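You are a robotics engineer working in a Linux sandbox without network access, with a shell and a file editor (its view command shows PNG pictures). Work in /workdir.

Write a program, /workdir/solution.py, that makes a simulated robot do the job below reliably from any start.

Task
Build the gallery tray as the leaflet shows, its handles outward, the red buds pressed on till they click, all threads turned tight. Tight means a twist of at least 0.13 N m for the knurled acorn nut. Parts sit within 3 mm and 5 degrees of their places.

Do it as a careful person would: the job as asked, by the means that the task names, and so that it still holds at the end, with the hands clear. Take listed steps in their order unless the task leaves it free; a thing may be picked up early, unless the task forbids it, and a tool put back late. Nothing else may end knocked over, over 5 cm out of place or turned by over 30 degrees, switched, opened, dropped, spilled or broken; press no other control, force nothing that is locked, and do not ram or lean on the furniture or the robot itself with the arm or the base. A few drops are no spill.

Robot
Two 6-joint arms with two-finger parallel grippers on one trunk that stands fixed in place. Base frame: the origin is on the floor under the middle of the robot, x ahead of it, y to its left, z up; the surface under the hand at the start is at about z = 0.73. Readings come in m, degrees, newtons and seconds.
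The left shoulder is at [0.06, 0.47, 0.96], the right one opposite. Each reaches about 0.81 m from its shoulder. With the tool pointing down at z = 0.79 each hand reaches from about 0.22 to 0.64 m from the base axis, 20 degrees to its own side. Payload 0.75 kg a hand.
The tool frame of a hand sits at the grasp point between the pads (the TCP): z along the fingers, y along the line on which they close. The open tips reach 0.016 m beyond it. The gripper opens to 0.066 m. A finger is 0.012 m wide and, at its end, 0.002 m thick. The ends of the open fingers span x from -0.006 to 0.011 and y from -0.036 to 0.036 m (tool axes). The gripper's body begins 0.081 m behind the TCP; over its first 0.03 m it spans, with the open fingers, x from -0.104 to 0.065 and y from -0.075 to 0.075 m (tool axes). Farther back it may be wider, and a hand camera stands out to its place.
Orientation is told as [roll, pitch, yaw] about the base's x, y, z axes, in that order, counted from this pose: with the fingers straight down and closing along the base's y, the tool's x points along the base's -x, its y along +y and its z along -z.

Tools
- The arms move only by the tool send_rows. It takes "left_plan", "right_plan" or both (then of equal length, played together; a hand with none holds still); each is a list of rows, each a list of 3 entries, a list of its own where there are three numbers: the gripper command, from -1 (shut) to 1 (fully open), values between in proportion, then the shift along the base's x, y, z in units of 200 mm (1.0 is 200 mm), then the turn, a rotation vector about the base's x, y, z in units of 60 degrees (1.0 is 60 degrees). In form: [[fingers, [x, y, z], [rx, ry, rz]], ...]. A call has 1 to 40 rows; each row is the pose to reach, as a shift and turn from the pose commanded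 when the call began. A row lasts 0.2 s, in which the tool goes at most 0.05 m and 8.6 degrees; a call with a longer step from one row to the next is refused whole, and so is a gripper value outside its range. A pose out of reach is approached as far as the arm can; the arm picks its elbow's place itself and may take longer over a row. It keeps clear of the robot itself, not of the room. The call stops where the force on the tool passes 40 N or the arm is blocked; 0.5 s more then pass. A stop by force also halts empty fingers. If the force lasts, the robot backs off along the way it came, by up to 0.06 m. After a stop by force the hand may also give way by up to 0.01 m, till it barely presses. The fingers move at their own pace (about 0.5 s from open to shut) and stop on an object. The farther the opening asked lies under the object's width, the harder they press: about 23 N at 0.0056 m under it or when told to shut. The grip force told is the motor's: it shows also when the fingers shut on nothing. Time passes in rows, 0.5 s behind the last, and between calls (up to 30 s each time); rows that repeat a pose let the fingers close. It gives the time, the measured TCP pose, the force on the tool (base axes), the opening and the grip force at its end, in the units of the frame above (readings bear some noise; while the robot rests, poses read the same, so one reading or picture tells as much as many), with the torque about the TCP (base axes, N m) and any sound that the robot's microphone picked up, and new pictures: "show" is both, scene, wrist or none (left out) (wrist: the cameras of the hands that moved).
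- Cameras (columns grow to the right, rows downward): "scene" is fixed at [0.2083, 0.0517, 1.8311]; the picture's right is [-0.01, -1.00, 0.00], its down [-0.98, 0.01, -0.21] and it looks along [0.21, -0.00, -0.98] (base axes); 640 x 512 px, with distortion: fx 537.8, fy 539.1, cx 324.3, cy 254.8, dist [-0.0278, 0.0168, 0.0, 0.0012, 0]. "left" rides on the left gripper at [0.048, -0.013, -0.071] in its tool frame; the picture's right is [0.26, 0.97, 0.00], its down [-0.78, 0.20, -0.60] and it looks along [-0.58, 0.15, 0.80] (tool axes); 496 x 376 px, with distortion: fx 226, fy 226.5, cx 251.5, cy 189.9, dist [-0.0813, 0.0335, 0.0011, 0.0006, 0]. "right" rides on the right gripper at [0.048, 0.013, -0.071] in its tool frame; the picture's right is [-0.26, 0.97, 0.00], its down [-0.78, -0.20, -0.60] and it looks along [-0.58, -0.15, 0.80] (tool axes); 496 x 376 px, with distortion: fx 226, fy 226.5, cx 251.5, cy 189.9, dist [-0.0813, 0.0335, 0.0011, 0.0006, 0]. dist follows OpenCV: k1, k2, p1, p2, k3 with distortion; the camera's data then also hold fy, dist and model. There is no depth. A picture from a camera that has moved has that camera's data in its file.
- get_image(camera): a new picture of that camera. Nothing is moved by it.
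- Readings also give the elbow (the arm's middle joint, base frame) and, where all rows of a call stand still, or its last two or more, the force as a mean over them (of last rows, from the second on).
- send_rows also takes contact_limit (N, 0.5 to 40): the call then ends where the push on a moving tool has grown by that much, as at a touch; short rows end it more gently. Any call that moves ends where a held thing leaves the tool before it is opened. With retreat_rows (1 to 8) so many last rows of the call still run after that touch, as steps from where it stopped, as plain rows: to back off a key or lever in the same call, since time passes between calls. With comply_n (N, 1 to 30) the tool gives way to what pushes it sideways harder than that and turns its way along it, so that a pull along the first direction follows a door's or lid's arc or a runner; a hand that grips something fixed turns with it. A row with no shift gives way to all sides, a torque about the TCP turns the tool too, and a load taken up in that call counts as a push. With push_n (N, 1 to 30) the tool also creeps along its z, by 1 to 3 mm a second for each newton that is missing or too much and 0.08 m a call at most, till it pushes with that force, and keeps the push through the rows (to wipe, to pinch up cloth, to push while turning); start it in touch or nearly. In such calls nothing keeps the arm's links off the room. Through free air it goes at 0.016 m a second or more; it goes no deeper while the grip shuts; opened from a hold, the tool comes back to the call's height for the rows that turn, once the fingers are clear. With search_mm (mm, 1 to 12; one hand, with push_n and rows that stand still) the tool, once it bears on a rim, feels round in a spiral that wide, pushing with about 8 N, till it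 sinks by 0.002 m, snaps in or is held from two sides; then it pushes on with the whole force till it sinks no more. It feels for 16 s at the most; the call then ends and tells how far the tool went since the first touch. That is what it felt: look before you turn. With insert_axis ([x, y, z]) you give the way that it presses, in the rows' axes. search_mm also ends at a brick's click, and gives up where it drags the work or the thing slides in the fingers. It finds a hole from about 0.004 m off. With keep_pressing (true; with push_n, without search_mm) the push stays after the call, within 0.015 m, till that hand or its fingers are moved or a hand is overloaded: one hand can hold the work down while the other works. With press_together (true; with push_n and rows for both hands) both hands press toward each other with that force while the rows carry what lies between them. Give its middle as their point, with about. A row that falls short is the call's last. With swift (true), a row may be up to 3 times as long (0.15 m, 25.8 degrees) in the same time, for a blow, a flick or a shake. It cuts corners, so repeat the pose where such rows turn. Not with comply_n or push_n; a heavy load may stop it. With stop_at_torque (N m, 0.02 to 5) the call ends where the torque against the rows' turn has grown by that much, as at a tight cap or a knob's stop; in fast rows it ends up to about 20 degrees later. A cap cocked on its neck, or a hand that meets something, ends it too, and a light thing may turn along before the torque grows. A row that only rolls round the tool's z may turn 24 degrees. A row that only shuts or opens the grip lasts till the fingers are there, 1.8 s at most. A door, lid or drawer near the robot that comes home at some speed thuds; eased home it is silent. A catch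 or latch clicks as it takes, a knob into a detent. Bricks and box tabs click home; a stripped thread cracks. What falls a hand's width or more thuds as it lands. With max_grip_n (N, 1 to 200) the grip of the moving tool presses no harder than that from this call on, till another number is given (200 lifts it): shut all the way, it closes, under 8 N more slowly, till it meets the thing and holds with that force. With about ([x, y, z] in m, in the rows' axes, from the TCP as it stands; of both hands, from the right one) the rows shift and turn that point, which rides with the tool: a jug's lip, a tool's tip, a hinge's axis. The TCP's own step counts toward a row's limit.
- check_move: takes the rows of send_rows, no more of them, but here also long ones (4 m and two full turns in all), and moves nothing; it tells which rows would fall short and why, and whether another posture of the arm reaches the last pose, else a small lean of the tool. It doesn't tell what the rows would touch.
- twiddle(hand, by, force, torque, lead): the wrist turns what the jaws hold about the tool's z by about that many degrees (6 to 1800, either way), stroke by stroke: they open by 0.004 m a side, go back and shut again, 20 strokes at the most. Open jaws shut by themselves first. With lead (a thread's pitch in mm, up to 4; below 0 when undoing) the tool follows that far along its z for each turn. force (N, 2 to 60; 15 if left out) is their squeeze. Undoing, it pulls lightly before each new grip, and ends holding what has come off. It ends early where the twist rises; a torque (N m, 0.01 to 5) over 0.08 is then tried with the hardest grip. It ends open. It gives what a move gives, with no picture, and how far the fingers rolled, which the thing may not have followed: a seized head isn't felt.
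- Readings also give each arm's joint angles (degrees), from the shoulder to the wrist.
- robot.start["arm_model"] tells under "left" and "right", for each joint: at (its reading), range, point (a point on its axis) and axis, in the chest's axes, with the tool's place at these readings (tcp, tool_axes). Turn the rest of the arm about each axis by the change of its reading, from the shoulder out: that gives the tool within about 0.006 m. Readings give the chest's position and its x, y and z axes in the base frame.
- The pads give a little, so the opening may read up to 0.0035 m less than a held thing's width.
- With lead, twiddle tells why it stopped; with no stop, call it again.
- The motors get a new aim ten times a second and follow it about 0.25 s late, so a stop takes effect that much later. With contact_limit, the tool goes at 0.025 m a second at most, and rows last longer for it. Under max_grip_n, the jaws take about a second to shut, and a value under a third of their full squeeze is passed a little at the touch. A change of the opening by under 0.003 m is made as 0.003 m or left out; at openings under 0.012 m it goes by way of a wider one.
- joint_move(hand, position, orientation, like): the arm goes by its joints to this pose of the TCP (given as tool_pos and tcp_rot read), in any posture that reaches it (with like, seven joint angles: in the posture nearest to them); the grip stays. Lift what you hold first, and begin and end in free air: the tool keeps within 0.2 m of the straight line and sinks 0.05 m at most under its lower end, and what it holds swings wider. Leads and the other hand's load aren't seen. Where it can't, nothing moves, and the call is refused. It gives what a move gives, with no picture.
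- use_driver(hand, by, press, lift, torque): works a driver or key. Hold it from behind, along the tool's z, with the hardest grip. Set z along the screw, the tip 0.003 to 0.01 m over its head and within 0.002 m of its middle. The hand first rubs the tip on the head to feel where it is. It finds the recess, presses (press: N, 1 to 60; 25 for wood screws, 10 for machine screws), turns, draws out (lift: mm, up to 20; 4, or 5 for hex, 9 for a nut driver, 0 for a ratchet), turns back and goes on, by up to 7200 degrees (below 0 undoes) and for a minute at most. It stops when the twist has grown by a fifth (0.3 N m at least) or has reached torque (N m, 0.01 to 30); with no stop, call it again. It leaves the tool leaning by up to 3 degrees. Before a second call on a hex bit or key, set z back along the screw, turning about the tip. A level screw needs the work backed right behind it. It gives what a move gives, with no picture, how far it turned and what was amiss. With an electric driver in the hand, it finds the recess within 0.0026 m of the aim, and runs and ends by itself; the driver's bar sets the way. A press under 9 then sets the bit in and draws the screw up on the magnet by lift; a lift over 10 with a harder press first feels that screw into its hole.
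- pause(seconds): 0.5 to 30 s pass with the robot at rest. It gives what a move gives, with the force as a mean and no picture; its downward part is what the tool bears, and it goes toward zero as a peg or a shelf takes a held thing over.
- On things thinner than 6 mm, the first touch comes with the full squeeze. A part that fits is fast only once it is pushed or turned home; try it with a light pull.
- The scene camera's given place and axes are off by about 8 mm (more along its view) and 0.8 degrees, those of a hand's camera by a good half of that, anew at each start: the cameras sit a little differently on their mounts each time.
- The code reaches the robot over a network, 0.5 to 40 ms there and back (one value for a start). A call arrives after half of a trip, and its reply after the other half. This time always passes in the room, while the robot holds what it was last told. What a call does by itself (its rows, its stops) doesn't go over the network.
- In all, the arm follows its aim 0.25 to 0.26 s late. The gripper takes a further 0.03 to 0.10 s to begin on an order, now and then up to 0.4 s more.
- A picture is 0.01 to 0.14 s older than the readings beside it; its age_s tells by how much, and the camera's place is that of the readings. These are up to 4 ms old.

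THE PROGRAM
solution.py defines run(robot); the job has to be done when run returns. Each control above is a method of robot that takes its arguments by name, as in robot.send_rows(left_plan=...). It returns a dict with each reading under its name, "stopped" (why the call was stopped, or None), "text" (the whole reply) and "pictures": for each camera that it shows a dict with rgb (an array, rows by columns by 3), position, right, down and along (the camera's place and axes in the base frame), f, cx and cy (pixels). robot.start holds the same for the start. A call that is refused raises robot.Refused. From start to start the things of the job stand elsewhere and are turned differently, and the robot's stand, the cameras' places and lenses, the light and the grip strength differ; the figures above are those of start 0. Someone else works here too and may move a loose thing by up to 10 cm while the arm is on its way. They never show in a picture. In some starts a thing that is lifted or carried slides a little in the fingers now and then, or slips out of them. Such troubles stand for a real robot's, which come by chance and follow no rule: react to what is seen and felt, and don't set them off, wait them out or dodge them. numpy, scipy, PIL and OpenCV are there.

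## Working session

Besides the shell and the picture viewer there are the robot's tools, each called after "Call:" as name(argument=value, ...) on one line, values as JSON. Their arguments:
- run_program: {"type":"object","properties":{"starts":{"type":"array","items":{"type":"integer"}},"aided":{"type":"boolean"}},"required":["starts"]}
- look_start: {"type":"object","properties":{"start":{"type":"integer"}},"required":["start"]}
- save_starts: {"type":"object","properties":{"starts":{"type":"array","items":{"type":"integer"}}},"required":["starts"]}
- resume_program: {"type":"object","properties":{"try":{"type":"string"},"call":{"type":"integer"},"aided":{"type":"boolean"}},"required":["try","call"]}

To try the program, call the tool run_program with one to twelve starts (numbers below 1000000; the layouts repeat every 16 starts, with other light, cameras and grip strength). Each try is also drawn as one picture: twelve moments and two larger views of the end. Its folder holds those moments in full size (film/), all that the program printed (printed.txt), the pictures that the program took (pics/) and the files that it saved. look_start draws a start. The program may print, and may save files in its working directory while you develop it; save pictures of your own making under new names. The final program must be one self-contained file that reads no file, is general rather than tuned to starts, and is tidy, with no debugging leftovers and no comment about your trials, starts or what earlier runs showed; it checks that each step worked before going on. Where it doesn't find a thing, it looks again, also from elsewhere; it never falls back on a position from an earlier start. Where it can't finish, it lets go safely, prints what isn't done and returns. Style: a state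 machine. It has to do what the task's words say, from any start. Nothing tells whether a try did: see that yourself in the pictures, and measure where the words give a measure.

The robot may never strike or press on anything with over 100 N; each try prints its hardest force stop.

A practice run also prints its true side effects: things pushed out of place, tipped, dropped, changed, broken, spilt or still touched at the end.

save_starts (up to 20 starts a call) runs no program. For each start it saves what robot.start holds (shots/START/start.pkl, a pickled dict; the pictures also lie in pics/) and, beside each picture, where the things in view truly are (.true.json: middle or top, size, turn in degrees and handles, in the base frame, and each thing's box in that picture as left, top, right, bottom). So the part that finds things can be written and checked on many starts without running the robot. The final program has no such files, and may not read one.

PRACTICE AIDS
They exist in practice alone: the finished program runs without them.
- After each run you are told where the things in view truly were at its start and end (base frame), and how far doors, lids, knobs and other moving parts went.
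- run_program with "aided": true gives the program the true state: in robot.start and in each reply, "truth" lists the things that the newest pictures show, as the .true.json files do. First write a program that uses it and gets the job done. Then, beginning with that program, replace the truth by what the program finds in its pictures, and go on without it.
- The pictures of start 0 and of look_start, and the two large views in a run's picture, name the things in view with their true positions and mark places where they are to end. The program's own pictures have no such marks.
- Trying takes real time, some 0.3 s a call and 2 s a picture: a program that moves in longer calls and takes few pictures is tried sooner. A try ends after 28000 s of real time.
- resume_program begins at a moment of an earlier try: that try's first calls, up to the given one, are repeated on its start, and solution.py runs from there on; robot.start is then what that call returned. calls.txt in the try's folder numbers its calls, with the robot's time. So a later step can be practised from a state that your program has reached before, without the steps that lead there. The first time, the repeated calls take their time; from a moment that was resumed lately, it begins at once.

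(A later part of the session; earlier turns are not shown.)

```bash
cd /workdir && cat src/g_work.py
```

```text
# ---------------------------------------------------------------- handling

DROOP_PER_MM = 5.6
CARRYING_PACE = {'frame': .012, 'plate': .02, 'rail': .024}


class Worker:
    """What the hands do: look, fetch, put down, drag and mount. The left hand builds; the right one helps."""

    def __init__(self, robot):
        self.robot, self.world, self.segmenter = robot, World(), Segmenter()
        self.left, self.right = (Hand(robot, self.world, side) for side in ('left', 'right'))
        self.planner = Planner(self.world, self.left)
        self.views, self.parked, self.patches, self.unseen = [], set(), None, None

    @property
    def frame(self):
        frames = self.world.known('frame')
        if not frames:
            raise Setback('the frame is not where it was')
        return frames[0]

    def take_view(self, hand):
        picture = self.robot.get_image(camera=hand.side)['pictures'][hand.side]
        hand.read_camera(picture)
        return View(hand, picture, self.segmenter(picture['rgb']))

    def take_in(self, view):
        fits = self.world.observe(view)
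        near = np.linalg.norm(self.patches - view.eye, axis=1) < .31
        self.unseen &= ~(near & view.shows(self.patches, 15) & (view.label_at(view.project(self.patches)) != FINGER))
        self.views = self.views[-7:] + [view]
        return fits

    def look(self, hand, *watchers):
        """Takes in a picture of each hand; what the first one holds may have slid since the last."""
        if hand.held:
            self.check_hold(hand)
            self.loosen_hold(hand, .3, (.5, .4, .15) if hand.held.kind in DROOP else (.4, 1, .4))
        return [self.take_in(self.take_view(each)) for each in (hand, *watchers)][0]

    def loosen_hold(self, hand, shift, turns):
        hand.held.loosen(doubt_about(hand.R, hand.held.p - hand.p - hand.R @ TIP, (shift, shift / 3, shift), turns))

    def check_hold(self, hand):
        if hand.opening < max(hand.hold - 5.5 * MM, .4 * hand.hold):
            raise Setback(f'the {hand.held.kind} slipped out of the fingers')

    def look_from(self, hand, pose):
        self.use(hand)
        if not hand.held:
            hand.set_grip(WIDE_OPEN)
        self.travel(hand, *pose)
        return self.look(hand)

    def survey(self):
        """Looks over the table with both hands, and learns the arms' errors from what they see."""
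        views = []
        for hand in self.world.hands:
            hand.begin(DOWN, np.array([.33, .04 - hand.sign * .3, .98]))
        for hand in (self.right, self.left):
            self.use(hand)
            hand.set_grip(WIDE_OPEN)
            for x, y, z, yaw, pitch in ((.45, .1, .96, -25, 18), (.32, .06, .92, -20, 0), (.43, .22, .93, 5, 0),
                                        (.5, .24, .93, -80, 0), (.33, .36, .93, -5, 0), (.47, .36, .95, 65, 8)):
                R = rot_z(-hand.sign * yaw * DEG) @ rot_y(-pitch * DEG) @ DOWN
                hand.go((R, np.array([x, -hand.sign * y + .04, z]), .04, False))
                views.append(self.take_view(hand))
        with self.world.looking_back():
            if not self.world.calibrate(views):
                raise Setback('the mat is nowhere to be seen')
            self.patches = self.planner.mat_grid(*(BOARD + [.08, .06]), .025)
            self.unseen = np.ones(len(self.patches), bool)
            for view in views:
                self.take_in(view)

    def search(self, found, near, sight=-UP):
        """Looks at one unseen patch of the table after another, from near on, till found() holds."""
        while self.unseen.any() and not found():
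            open_ = self.patches[self.unseen]
            first = open_[np.linalg.norm(open_ - near, axis=1).argmin()]
            target = open_[np.linalg.norm(open_ - first, axis=1) < .09].mean(0)
            self.unseen &= np.linalg.norm(self.patches - first, axis=1) > .03
            for hand in sorted(self.world.hands, key=lambda h: norm(h.shoulder - target) + .1 * (h in self.parked)):
                pose = self.planner.viewpoint(hand, target, .23, self.skyline(), sight)
                if pose:
                    self.look_from(hand, pose)
                    with self.world.looking_back():
                        self.world.locate_missing(self.views)
                    break
        return found()

    def find(self, kind):
        """The loose parts of a kind; if none is known, the table is searched, twice over and from two sides."""
        for sight in (-UP, unit(np.array([-.4, .3, -1]))):
            if not self.world.loose(kind):
                self.unseen[:], self.views = True, []
                self.search(lambda: bool(self.world.loose(kind)), self.world.last_seen.get(kind, self.world.mat.p), sight)
        if not self.world.loose(kind):
            raise Stuck(f'no loose {kind} is to be found')
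        return self.world.loose(kind)

    def skyline(self):
        """The height above which things can be carried."""
        tops = [t.cloud()[:, 2].max() for t in self.world.things if t.parent not in self.world.hands]
        return max(tops + [MAT_TOP + (.035 if self.world.known('frame') else .08)]) + .018

    def cruising_height(self, hand, R):
        own = gripper_corners(WIDE_OPEN)
        if hand.held:
            own = np.r_[own, CLOUDS[hand.held.kind] @ hand.held.own_R.T + hand.held.own_p]
        return self.skyline() - (own @ R[2]).min() + .01 * bool(hand.held and hand.held.kind in DROOP)

    def close_to(self, hand, R, p, distance, angle):
        return norm((p - hand.p)[:2]) < distance and norm(turn_of(R @ hand.R.T)) < angle * DEG

    def travel(self, hand, R, p):
        """Goes up, over everything and down to a pose."""
        pace, legs = CARRYING_PACE.get(hand.held and hand.held.kind, .04), []
        if not self.close_to(hand, R, p, .022, 22):
            high = max(self.cruising_height(hand, hand.R), self.cruising_height(hand, R))
            for _ in range(2 * (pace < .04)):
                if hand.p[2] < high - 8 * MM:
                    hand.go((hand.R, np.r_[hand.p[:2], high], .5 * pace))
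            if hand.p[2] < high - 3 * MM:
                legs.append((hand.R, np.r_[hand.p[:2], high], .75 * pace))
            legs.append((R, np.r_[p[:2], max(high, p[2])], pace, False))
        if not legs or legs[-1][1][2] > p[2]:
            legs.append((R, p, .65 * pace))
        hand.go(*legs)

    def park(self, hand):
        if hand not in self.parked:
            self.travel(hand, DOWN, np.array([.31, .04 - hand.sign * .42, .95]))
            self.parked.add(hand)

    def use(self, hand):
        self.park(self.left if hand is self.right else self.right)
        self.parked.discard(hand)

    def post_watcher(self, target, sweep):
        """Sets the right hand where it sees the target slantwise and stays clear of the points of sweep."""
        for distance in (.26, .3, .35, .4, .46):
            pose = self.planner.viewpoint(self.right, target, distance, self.skyline(), unit(np.array([.35, .7, -.55])),
                                          sweep)
            if pose:
                self.right.set_grip(WIDE_OPEN)
                self.travel(self.right, *pose)
                self.parked.discard(self.right)
                return [self.right]
        return []

    def grasp(self, thing, hands, grips, goals):
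        """Goes to a thing, looks at it from close by and shuts the fingers on it; returns thing, hand and grip."""
        looked, misfits = None, 0
        for _ in range(7):
            plan = self.planner.best_pick(thing, hands, grips(thing), goals(thing))
            if not plan:
                thing.failures += 1
                raise Setback(f'there is no way to take the {thing.kind}')
            _, hand, grip = plan
            cloud = thing.cloud()
            top = cloud[np.linalg.norm((cloud - grip.pad)[:, :2], axis=1) < .045, 2].max()
            above = grip.p + UP * max(.025, top + .012 - (grip.p + grip.R @ TIP)[2])
            hand.set_grip(grip.width)
            if hand is looked and self.close_to(hand, grip.R, above, 7 * MM, 17):
                break
            self.use(hand)
            self.travel(hand, grip.R, above)
            fit = self.look(hand).get(thing)
            looked, root = hand, thing.parent or thing
            if not root.lost and not (fit and fit.taken):
                misfits += 1
                pose = self.planner.viewpoint(hand, thing.middle, .18, self.skyline(), unit(level(2 * misfits) / 3 - UP))
                root.loosen(doubt(2, 2, 8, 8) if thing.kind in RADIUS else doubt(3, 3, 2, 1.5))
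                fit = self.look_from(hand, pose).get(thing) if pose else None
                if misfits > 2 or misfits > 1 and not (fit and fit.taken):
                    self.world.forget(root)
                looked = None
            if root.lost:
                near = [t for t in self.world.loose(thing.kind) if norm(t.p - thing.p) < .04]
                if not near:
                    raise Setback(f'the {thing.kind} is not where it was')
                thing, looked = near[0], looked if misfits < 2 else hand
        else:
            thing.failures += 1
            raise Setback(f'the {thing.kind} cannot be made out')
        hand.settle(grip.R, np.r_[above[:2], min(above[2], hand.p[2])], 2 * MM, 1)
        hand.go((grip.R, grip.p + 5 * MM * UP, .012))
        hand.settle(grip.R, grip.p + 5 * MM * UP, 3 * MM, 1)
        hand.line_up(((grip.pad - grip.p) @ grip.R)[None], grip.pad[None], (.7 if thing.kind == 'nut' else 1.1) * MM)
        hand.sink(grip.p[2] - 1.5 * MM * (thing.kind == 'plate'), firmly=True)
        hand.work_fingers(None)
        hand.hold = grip.hold
        if not max(grip.hold - 4.5 * MM, .45 * grip.hold) < hand.opening < grip.hold + 3.5 * MM:
            thing.failures += 1
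            thing.loosen(doubt(3, 1, 5, 10) if thing.kind in RADIUS else doubt(3, 1, .5, 2))
            hand.work_fingers(grip.width)
            raise Setback(f'the fingers did not close on the {thing.kind}')
        return thing, hand, grip

    def pick(self, thing, hands, mounting, goals):
        """Takes a thing and lifts it; returns the hand that holds it."""
        thing, hand, grip = self.grasp(thing, hands, lambda t: self.planner.grips(t, mounting), goals)
        R, p = hand.pose()
        squared = swing(grip.closing, R[:, 1])
        pad = grip.pad - R[:, 1] * ((grip.pad - p) @ R[:, 1])
        pose = squared @ thing.R, pad + squared @ (thing.p - grip.pad)
        hand.held, hand.taken_from = thing, thing.pose()
        turns = (1, 3, 3) if thing.kind in RADIUS else (4 if thing.kind == 'plate' else 2.5, 2, 1)

        def hold(degrees):
            own_R, own_p = drooped(*pose, pad, degrees)
            own_R, own_p, lever = R.T @ own_R, (own_p - p) @ R, (own_p - pad) @ R
            spread = doubt_about(hand.R, hand.R @ lever, (.9, .25, .9), turns)
            thing.put(hand.R @ own_R, hand.p + hand.R @ own_p, spread, hand)

        expected = np.mean(DROOP.get(thing.kind, 0))
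        hold(expected)
        if thing.kind in DROOP:
            hand.change_load(True)
            relief = turn(unit(np.cross(UP, pose[1] - pad)) * -expected * DEG)
            hand.go((relief @ R, pad + relief @ (p - pad) + .05 * UP, .006))
            if thing.kind == 'plate':
                hold(np.clip((hand.opening / MM - 2.3) * DROOP_PER_MM, 0, 26))
            self.look(hand)
        return hand

    def let_go(self, hand, spare, rise):
        """Opens the fingers by spare, leaves the thing where it is and rises; returns the thing."""
        thing, hand.held = hand.held, None
        if thing:
            thing.put(*thing.pose(), doubt(1.5, 1.5, 4, 4) if thing.kind in RADIUS else doubt(2, 2.5, 1.5, 1))
        hand.work_fingers(min(hand.opening + spare, WIDE_OPEN))
        if thing and thing.kind in DROOP:
            hand.change_load(False)
        hand.go((hand.R, hand.p + rise * UP, .015))
        return thing

    def place_for(self, hand, preference):
        """The tool's pose, the held thing's and the fingers' spare opening for putting it down; None if nowhere."""
        thing, obstacles = hand.held, self.planner.obstacles(hand.held)
        for choice in range(3):
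            goals = self.planner.free_places(thing, preference, choosy=not choice) if choice < 2 else Goals(
                hand.taken_from[:1], hand.taken_from[1:], [0], spare=6 * MM)
            _, R, p, index = self.planner.best_goal(hand, thing.own_R, thing.own_p, hand.opening, goals, hand.joints,
                                                    obstacles)
            if R is not None:
                return R, p, goals.Rs[index], goals.ps[index], goals.spare
        return None

    def put_down(self, hand, preference):
        thing, place = hand.held, None
        for attempt in range(4):
            place = self.place_for(hand, preference) or place
            if not place:
                raise Setback(f'there is no place for the {thing.kind}')
            R, p, resting_R, resting_p, spare = place
            if attempt and self.close_to(hand, R, p, .022, 22):
                break
            self.travel(hand, R, p + UP * (.04 if thing.kind in DROOP else .022))
            self.look(hand)
        hand.settle(R, np.r_[p[:2], hand.p[2]], 3 * MM, 1)
        hand.go((R, p + 4 * MM * UP, .01))
        hand.go((R, p - UP * {'frame': 12, 'plate': 7, 'rail': 5}.get(thing.kind, 2) * MM, .003), touching=True)
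        self.check_hold(hand)
        middle = thing.middle
        self.let_go(hand, spare, .06 if thing.kind == 'frame' else .035)
        if thing.kind in RADIUS and abs(resting_R[2, 2]) > .8:
            thing.put(np.eye(3), np.r_[middle[:2], MAT_TOP], doubt(2.5, .5, 2, 2))
        else:
            thing.put(resting_R, np.r_[thing.p[:2], resting_p[2]], doubt(3, 1, 3, 3))
            self.look(hand)

    def transfer(self, things, preference):
        """Moves the one of these things that is moved most easily to a better place, standing up if it can be."""
        def goals(thing):
            return self.planner.free_places(thing, preference)

        plans = [(self.planner.best_pick(t, self.world.hands, self.planner.grips(t, False), goals(t)), t) for t in things]
        thing = min(plans, key=lambda entry: (entry[0][0] if entry[0] else 50) + entry[1].failures)[1]
        self.put_down(self.pick(thing, self.world.hands, False, goals), preference)

    def drag(self, plate, R, p):
        """Draws the frame, by the rim of the plate on it, to this pose."""
        frame, shift = self.frame, (p - self.frame.p) * [1, 1, 0]
        pinch = max(PINCHES['plate'], key=lambda entry: unit(plate.R @ (np.array(entry[0]) * [1, 1, 0])) @ shift)
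        _, hand, _ = self.grasp(plate, [self.left], lambda t: self.planner.large_grips(t, [pinch], (0, 15)),
                                lambda t: None)
        turned = swing(frame.R[:, 0], R[:, 0] * np.sign(R[:, 0] @ frame.R[:, 0]))
        tool, start = turned @ hand.R, hand.p + 1.5 * MM * UP
        way = (p + turned @ (start - frame.p) - start) * [1, 1, 0]
        out = unit(turned @ plate.R @ (np.array(pinch[0]) * [1, 1, 0]))
        for part in (.4, .7, 1) if norm(way) > .08 else (1,):
            before = hand.p
            hand.go((tool, start + way - (1 - part) * out * (way @ out), .012), touching=True)
            origin = frame.p + (hand.p - before) * [1, 1, 0]
            frame.put(frame.R, origin, doubt_about(np.eye(3), origin - hand.p, (2, 2, .5), (.3, .3, 4)))
            self.look(hand)
            if hand.opening < 1 * MM or frame.lost:
                break
        hand.relax()
        self.let_go(hand, 10 * MM, .06)
        frame.loosen(doubt(2, .3, .2, 1.5))
        self.inspect(frame.p, 2)

    def inspect(self, target, count):
        """Looks down on a place on the tray from several sides."""
        for angle in (-100, 20, 140)[:count]:
            pose = self.planner.viewpoint(self.left, target + .03 * UP, .22, self.skyline(),
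                                          unit(.4 * level(angle * DEG) - UP))
            if pose:
                self.look_from(self.left, pose)

    def mount(self, seats, watchers=()):
        """Brings the part in the left hand over the studs of one of these seats and down on to it."""
        hand, thing, goals = self.left, self.left.held, self.planner.seat_goals(self.frame, seats)
        _, R, _, index = self.planner.best_goal(hand, thing.own_R, thing.own_p, hand.opening, goals, hand.joints,
                                                self.planner.obstacles(thing))
        if R is None:
            raise Setback(f'the {thing.kind} cannot be brought to its seat')
        fitting = Fitting(self, goals.seats[index], self.frame.R.T @ goals.Rs[index], watchers)
        if not fitting.engage():
            fitting.seat.failures += 1
            raise Setback(f'the {thing.kind} does not go on')
        hand.caught = True
        return fitting

    def attach(self, thing, seat):
        """From now on the thing rides on the frame."""
        frame = self.frame
        R = max((frame.R @ R for R in seat.turns), key=lambda R: R[:, 0] @ thing.R[:, 0])
        spread = doubt(.4, .3, *(1, 1) if thing.kind in RADIUS else (.1, .4 if thing.kind == 'handle' else .15))
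        thing.put(R, frame.p + frame.R @ seat.p, spread, frame)
        seat.part = thing

    def seated(self, thing, seat):
        """Whether a large part is seen to lie on its seat."""
        holes = (seat.holes @ thing.R.T + thing.p - self.frame.p) @ self.frame.R
        return any((abs(holes - seat.holes @ R.T - seat.p) < np.array([2.5, 2.5, 3]) * MM).all() for R in seat.turns)

    def free_hands(self):
        """After a setback: puts down what is held, or lets go of it where it is, and rises."""
        for hand in self.world.hands:
            if hand in self.parked:
                continue
            thing = hand.held
            try:
                if thing and not hand.caught:
                    self.check_hold(hand)
                    hand.go((hand.R, np.r_[hand.p[:2], max(hand.p[2], self.cruising_height(hand, hand.R))], .012))
                    if thing.kind in RADIUS and not self.world.known('frame'):
                        self.find('frame')
                    self.put_down(hand, self.planner.handy(thing.kind))
            except Setback:
                self.lower(hand)
            hand.caught = False
            self.let_go(hand, 7 * MM, np.clip(.9 - hand.p[2], .005, .07))

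    def lower(self, hand):
        """Brings what the hand still holds down to whatever lies under it; what has fallen is forgotten."""
        thing = hand.held
        if not thing:
            return
        try:
            self.check_hold(hand)
        except Setback:
            self.world.forget(thing)
            hand.held = None
            if thing.kind in DROOP:
                hand.change_load(False)
            return
        cloud, (R, p) = thing.cloud(), hand.pose()
        drop = (cloud[:, 2] - self.world.floor_at(cloud)).min()
        for depth in np.linspace(0, drop, int(max(drop, 0) / .01) + 2)[1:] if drop > 0 else ():
            hand.go((R, p - depth * UP, .006), touching=True)
            if hand.p[2] - p[2] + depth > 6 * MM:
                break


class Fitting:
    """The left hand with a part over its seat. turn is the part's turn there, or the tool's with a round part."""

    def __init__(self, worker, seat, turn_, watchers):
        self.worker, self.hand, self.thing, self.seat, self.turn = worker, worker.left, worker.left.held, seat, turn_
        self.watchers, self.round = watchers, seat.kind in RADIUS

    def aim(self, gap):
        """The tool's pose with the part's underside this far (mm) above the studs' tops."""
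        R, p = self.worker.frame.pose()
        tool = R @ self.turn if self.round else R @ self.turn @ self.thing.own_R.T
        return tool, p + R @ [*self.seat.p[:2], self.seat.top + gap * MM] - tool @ self.thing.own_p

    def tops(self):
        """The ends of the studs, one for each of the part's holes."""
        R, p = self.worker.frame.pose()
        studs = self.seat.holes @ self.turn.T + self.seat.p
        return p + np.c_[studs[:, :2], np.where(abs(studs[:, 0]) < .01, .0756, .078)] @ R.T

    def gaps(self):
        """For each hole how far (mm) it lies above the end of its stud."""
        return (self.seat.holes @ self.thing.R.T + self.thing.p - self.tops())[:, 2] / MM

    def look(self):
        self.worker.look(self.hand, *self.watchers)

    def centre(self, gap, tolerance, beside=0):
        """Hovers this far (mm) above the studs, where the shoulder will bring the holes down on them, or beside."""
        R, p = self.aim(gap)
        self.hand.go((R, p + beside, .008))
        self.hand.settle(R, p + beside, 3 * MM, 2)
        self.hand.line_up(self.seat.holes @ self.thing.own_R.T + self.thing.own_p, self.tops() + beside, tolerance * MM)

    def sink(self, gap):
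        return self.hand.sink(self.aim(gap)[1][2])

    def engage(self):
        """Gets the part's holes over the studs' ends; returns whether it did."""
        for attempt in range(4):
            self.worker.travel(self.hand, *self.aim(28))
            self.look()
            for gap in (12,) if self.round else (20, 12, 7):
                self.hand.go((*self.aim(gap), .01))
                self.look()
            if self.round and abs(self.thing.own_R[2, 2]) < np.cos(12 * DEG):
                raise Setback(f'the {self.thing.kind} has turned in the fingers')
            if (self.feel_in if self.seat.kind in ('nut', 'bud') else self.slip_on)(attempt):
                return True
            self.hand.go((self.hand.R, self.hand.p + .012 * UP, .008), touching=True)
            self.worker.loosen_hold(self.hand, .8, (2, 2, .5))
            self.worker.frame.loosen(doubt(.5, 0, 0, .2))
        return False

    def slip_on(self, attempt):
        """Lowers a part that the studs pass through."""
        depth = -7 if self.round else -9
        self.centre(4 if self.round else 5, .5 if self.round else .7)
        self.sink(depth)
        for wiggled in (False, True):
            if wiggled:
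                self.hand.wiggle(*self.aim(depth), (1.8 + .4 * attempt) * MM, 0 if self.round else .9 * DEG)
            if not self.round:
                self.worker.loosen_hold(self.hand, .5, (2, 1, .3))
                self.look()
            if self.gaps().max() < (-3.8 if self.round else -2.5):
                return True
        return False

    def height(self):
        return self.hand.chain(self.hand.joints)[1][2] / MM

    def feel_in(self, attempt):
        """Lowers a cap: it is on when it sinks deeper than where it bore on the stud's end beside its hole."""
        self.centre(4, 1, self.aim(0)[0][:, 1] * 3.5 * MM * (-1) ** attempt)
        self.sink(-5)
        bearing, self.top = self.height(), self.gaps()[0]
        self.centre(self.top + 3.5, .4)
        self.sink(self.top - 6)
        if self.height() > bearing - 1.2:
            self.hand.wiggle(*self.aim(self.top - 6), (1.4 + .3 * attempt) * MM)
        return self.height() < bearing - 1.2

    def push_home(self):
        """Slides the part down the studs to its seat."""
        depth = (self.seat.p[2] - self.seat.top) / MM
        for gap in np.r_[np.linspace(self.gaps().mean(), depth + 4, 2 + int(-depth / 18))[1:], depth - 2.5]:
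            self.hand.go((*self.aim(gap), .007), touching=True)
            if self.gaps().min() > gap + 5.5:
                self.hand.wiggle(*self.aim(gap), 1.2 * MM)
                if self.gaps().min() > gap + 7:
                    break
```

```bash
cd /workdir && cat src/h_job.py
```

```text
# ---------------------------------------------------------------- the job

NUT_OPENING = 24.5 * MM
NUT_TOOL_HEIGHT = 18.7 * MM
TIGHT = .17


class Job:
    """The state machine. Each state does one piece of work, checks it and names the next state."""

    STEPS = ('baluster', 'rail', 'handle', 'nut', 'rosette', 'bud')
    PATIENCE = {'survey': 3, 'make_room': 22, 'plate': 6, 'draw': 14, 'baluster': 34, 'rail': 10, 'handle': 14,
                'nut': 34, 'rosette': 16, 'bud': 20, 'check': 4}

    def __init__(self, robot):
        self.worker, self.seats, self.state, self.visits = Worker(robot), tray_seats(), 'survey', Counter()
        self.world, self.planner, self.hand = self.worker.world, self.worker.planner, self.worker.left

    def run(self):
        try:
            while self.state != 'done':
                self.step()
        except Stuck as reason:
            print(f'Giving up: {reason}.')
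        self.finish()

    def step(self):
        self.visits[self.state] += 1
        if self.visits[self.state] > self.PATIENCE[self.state]:
            raise Stuck(f'the step "{self.state}" does not work out')
        try:
            if self.state != 'survey' and not self.world.known('frame'):
                self.worker.find('frame')
                self.state = 'draw' if self.seats[0].done else self.state
            self.state = self.assemble(self.state) if self.state in self.STEPS else getattr(self, self.state)()
        except Setback as setback:
            print(f'Setback in step "{self.state}": {setback}.')
            self.recover()

    def recover(self):
        for _ in range(3):
            try:
                return self.worker.free_hands()
            except Setback as setback:
                print(f'Setback while freeing the hands: {setback}.')

    def finish(self):
        if self.state != 'done':
            self.recover()
        for hand in self.world.hands:
            try:
                self.worker.park(hand)
            except Setback as setback:
                print(f'The {hand.side} hand could not be parked: {setback}.')
        missing = Counter(seat.kind for seat in self.seats if not seat.done)
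        print('Not done: ' + ', '.join(f'{count} x {kind}' for kind, count in missing.items()) if missing else
              'The tray is built.')

    def open_seats(self, kind):
        return [seat for seat in self.seats if seat.kind == kind and not seat.done]

    def survey(self):
        self.worker.survey()
        self.worker.search(lambda: all(len(self.world.known(kind)) >= count for kind, count in COUNT.items()),
                           self.world.mat.p)
        for rail in self.world.known('rail'):
            self.planner.kept_free['battens'] = rail.cloud()
        return 'make_room'

    def cleared(self, purpose, outline):
        """Whether nothing lies within an outline that is to be kept free; else one thing is taken out of it."""
        self.planner.kept_free[purpose] = outline
        blockers = [thing for thing in self.planner.blockers(outline) if thing.failures < 3]
        if blockers:
            kind = blockers[0].kind
            self.worker.transfer([thing for thing in blockers if thing.kind == kind], self.planner.handy(kind))
        return not blockers

    def make_room(self):
        """Sets the frame where it can take the plate, and clears the way on from there."""
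        frame = self.worker.frame
        R, p = self.planner.staging_place(frame)
        place = (R, p) if self.planner.stud_span(R, p) < STUD_REACH else self.planner.building_place((R, p))
        self.planner.kept_free['rail'] = self.planner.relay_place(place)
        if not self.cleared('way', self.planner.way((R, p), place)):
            return 'make_room'
        if self.planner.takes_plate(frame):
            return 'plate'
        self.worker.transfer([frame], lambda axes, middles: 25 * np.linalg.norm(middles - p, axis=1)
                             + 4 * abs(axes[:, 0] @ R[:, 1]))
        self.worker.inspect(frame.p, 1)
        return 'make_room'

    def plate(self):
        if not self.planner.takes_plate(self.worker.frame):
            return 'make_room'
        self.mount_large('plate')
        return 'draw' if self.seats[0].done else 'plate'

    def draw(self):
        """Draws frame and plate to where the left hand reaches every stud from straight above."""
        frame = self.worker.frame
        if self.planner.workable(frame):
            self.planner.kept_free['way'] = self.planner.way(frame.pose())
            return self.STEPS[0]
        place = self.planner.building_place(frame.pose())
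        if self.cleared('way', self.planner.way(frame.pose(), place)):
            self.worker.drag(self.seats[0].part, *place)
        return 'draw'

    def assemble(self, kind):
        if not self.open_seats(kind):
            return (*self.STEPS, 'check')[self.STEPS.index(kind) + 1]
        if not self.planner.workable(self.worker.frame):
            return 'draw'
        unfinished = [seat for seat in self.open_seats(kind) if seat.part]
        if unfinished:
            (self.tighten if kind == 'nut' else self.press_on_top)(unfinished[0])
        else:
            (self.mount_small if kind in RADIUS else self.mount_large)(kind)
        return kind

    def ready_part(self, kind):
        """A part that the left hand can take and mount, and its goals; if there is none, one is moved nearer."""
        def goals(_):
            return self.planner.seat_goals(self.worker.frame, self.open_seats(kind))

        parts = self.worker.find(kind)
        plans = [(self.planner.best_pick(t, [self.hand], self.planner.grips(t, True), goals(t)), t) for t in parts]
        cost, part = min(((plan[0] + t.failures if plan else np.inf, t) for plan, t in plans), key=lambda e: e[0])
        if cost < 2.2 + .3 * self.visits[kind] / COUNT[kind] or kind == 'plate' and cost < np.inf:
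            return part, goals
        if kind != 'rail' or self.cleared('rail', self.planner.relay_place(self.worker.frame.pose())):
            self.worker.transfer(parts, self.planner.handy(kind))
        return None, None

    def note_seated(self, kind):
        for thing in self.world.loose(kind):
            for seat in self.open_seats(kind):
                if self.worker.seated(thing, seat):
                    self.worker.attach(thing, seat)
                    self.planner.kept_free.pop(kind, None)
                    return True
        return False

    def mount_large(self, kind):
        worker = self.worker
        worker.find(kind)
        if self.note_seated(kind):
            return
        part, goals = self.ready_part(kind)
        if not part:
            return
        worker.pick(part, [self.hand], True, goals)
        watchers = []
        if kind != 'handle':
            R, p = worker.frame.pose()
            sweep = np.concatenate([p + footprint('plate') @ R.T + z * UP for z in (.08, .12, .16, .2)])
            watchers = worker.post_watcher(p + .06 * UP, np.r_[sweep, sweep[-len(sweep) // 2:] - [.13, 0, -.05]])
        worker.mount(self.open_seats(kind), watchers).push_home()
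        self.hand.caught = False
        worker.let_go(self.hand, 6 * MM, .06)
        worker.look(self.hand, *watchers)
        if not self.note_seated(kind):
            worker.inspect(part.p - .03 * UP, 2)
            if not self.note_seated(kind):
                raise Setback(f'the {kind} is not down on its seat')

    def mount_small(self, kind):
        part, goals = self.ready_part(kind)
        if not part:
            return
        hand, worker = self.hand, self.worker
        worker.pick(part, [hand], True, goals)
        fitting = worker.mount(self.open_seats(kind))
        seat, part = fitting.seat, hand.held
        if kind == 'nut':
            seat.part = part
            hand.roll(hand.joints[5] + STROKE)
        elif kind == 'bud':
            seat.part = part
            seat.fast = any('snap' in hand.go((*fitting.aim(fitting.top - push), .003), touching=True)
                            for push in (17, 24))
        else:
            fitting.push_home()
        hand.relax()
        hand.held, hand.caught = None, False
        worker.attach(part, seat)
        if kind == 'nut':
            hand.work_fingers(NUT_OPENING)
            return self.tighten(seat)
        self.leave(seat)

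    def leave(self, seat):
        """Lets go of a small part on its seat and checks from above that it is there."""
        self.worker.let_go(self.hand, 7 * MM, max(seat.top - seat.p[2], HEIGHT[seat.kind]) + .015)
        fit = self.worker.look(self.hand).get(seat.part)
        if fit and fit.size > 12 and fit.present < .15:
            self.world.forget(seat.part)
            seat.part, seat.fast = None, seat.kind not in ('nut', 'bud')
            raise Setback(f'the {seat.kind} is not on its stud')

    def tighten(self, seat):
        """Turns a nut that is on its thread, stroke by stroke, till the twist shows it tight."""
        hand, frame = self.hand, self.worker.frame
        p = frame.p + frame.R @ seat.p + UP * NUT_TOOL_HEIGHT
        R = frame.R @ DOWN
        R = R @ rot_z(hand.solve(R, p)[5] - STROKE)
        hand.set_grip(NUT_OPENING)
        if norm(hand.p - p) > .012:
            self.worker.use(hand)
            self.worker.travel(hand, R, p + .03 * UP)
        free = 1.
        for stroke in range(13):
            hand.roll(hand.joints[5] - STROKE)
            if norm(hand.p - p) > 1 * MM:
                hand.go((R, p, .006), touching=True)
            hand.work_fingers(None)
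            if hand.opening < 14 * MM:
                break
            stopped = hand.roll(hand.joints[5] + STROKE, stop_at_torque=.09)['stopped']
            free = min(free, .13 if stopped else max(hand.twist, .06))
            if stopped or hand.twist > free + .08:
                for _ in range(5):
                    hand.roll(8 * DEG, 3 * DEG)
                    seat.fast = hand.twist > free + TIGHT
                    if seat.fast or hand.joints[5] < -STROKE - 10 * DEG:
                        break
                hand.relax()
            if seat.fast:
                break
            hand.work_fingers(NUT_OPENING)
        self.leave(seat)

    def press_on_top(self, seat):
        """Presses a bud that stands on its stud with the shut fingers till it clicks."""
        hand, frame = self.hand, self.worker.frame
        goals = self.planner.seat_goals(frame, [seat])
        own_p = TIP + UP * (HEIGHT['bud'] + 3 * MM)
        _, R, p, _ = self.planner.best_goal(hand, DOWN, own_p, 0, goals, hand.joints, Obstacles([]))
        if R is None:
            raise Setback('the bud is out of reach')
        self.worker.use(hand)
        hand.set_grip(None)
        self.worker.travel(hand, R, p + 5 * MM * UP)
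        hand.line_up(TIP[None], (p + R @ TIP)[None], .6 * MM)
        seat.fast = any('snap' in hand.go((R, p - push * MM * UP, .003), touching=True) for push in (16, 24, 31))
        hand.go((R, p + 6 * MM * UP, .008))
        hand.set_grip(.03)
        self.leave(seat)

    def check(self):
        self.worker.inspect(self.worker.frame.p + .03 * UP, 2)
        return 'done'


def run(robot):
    Job(robot).run()
```

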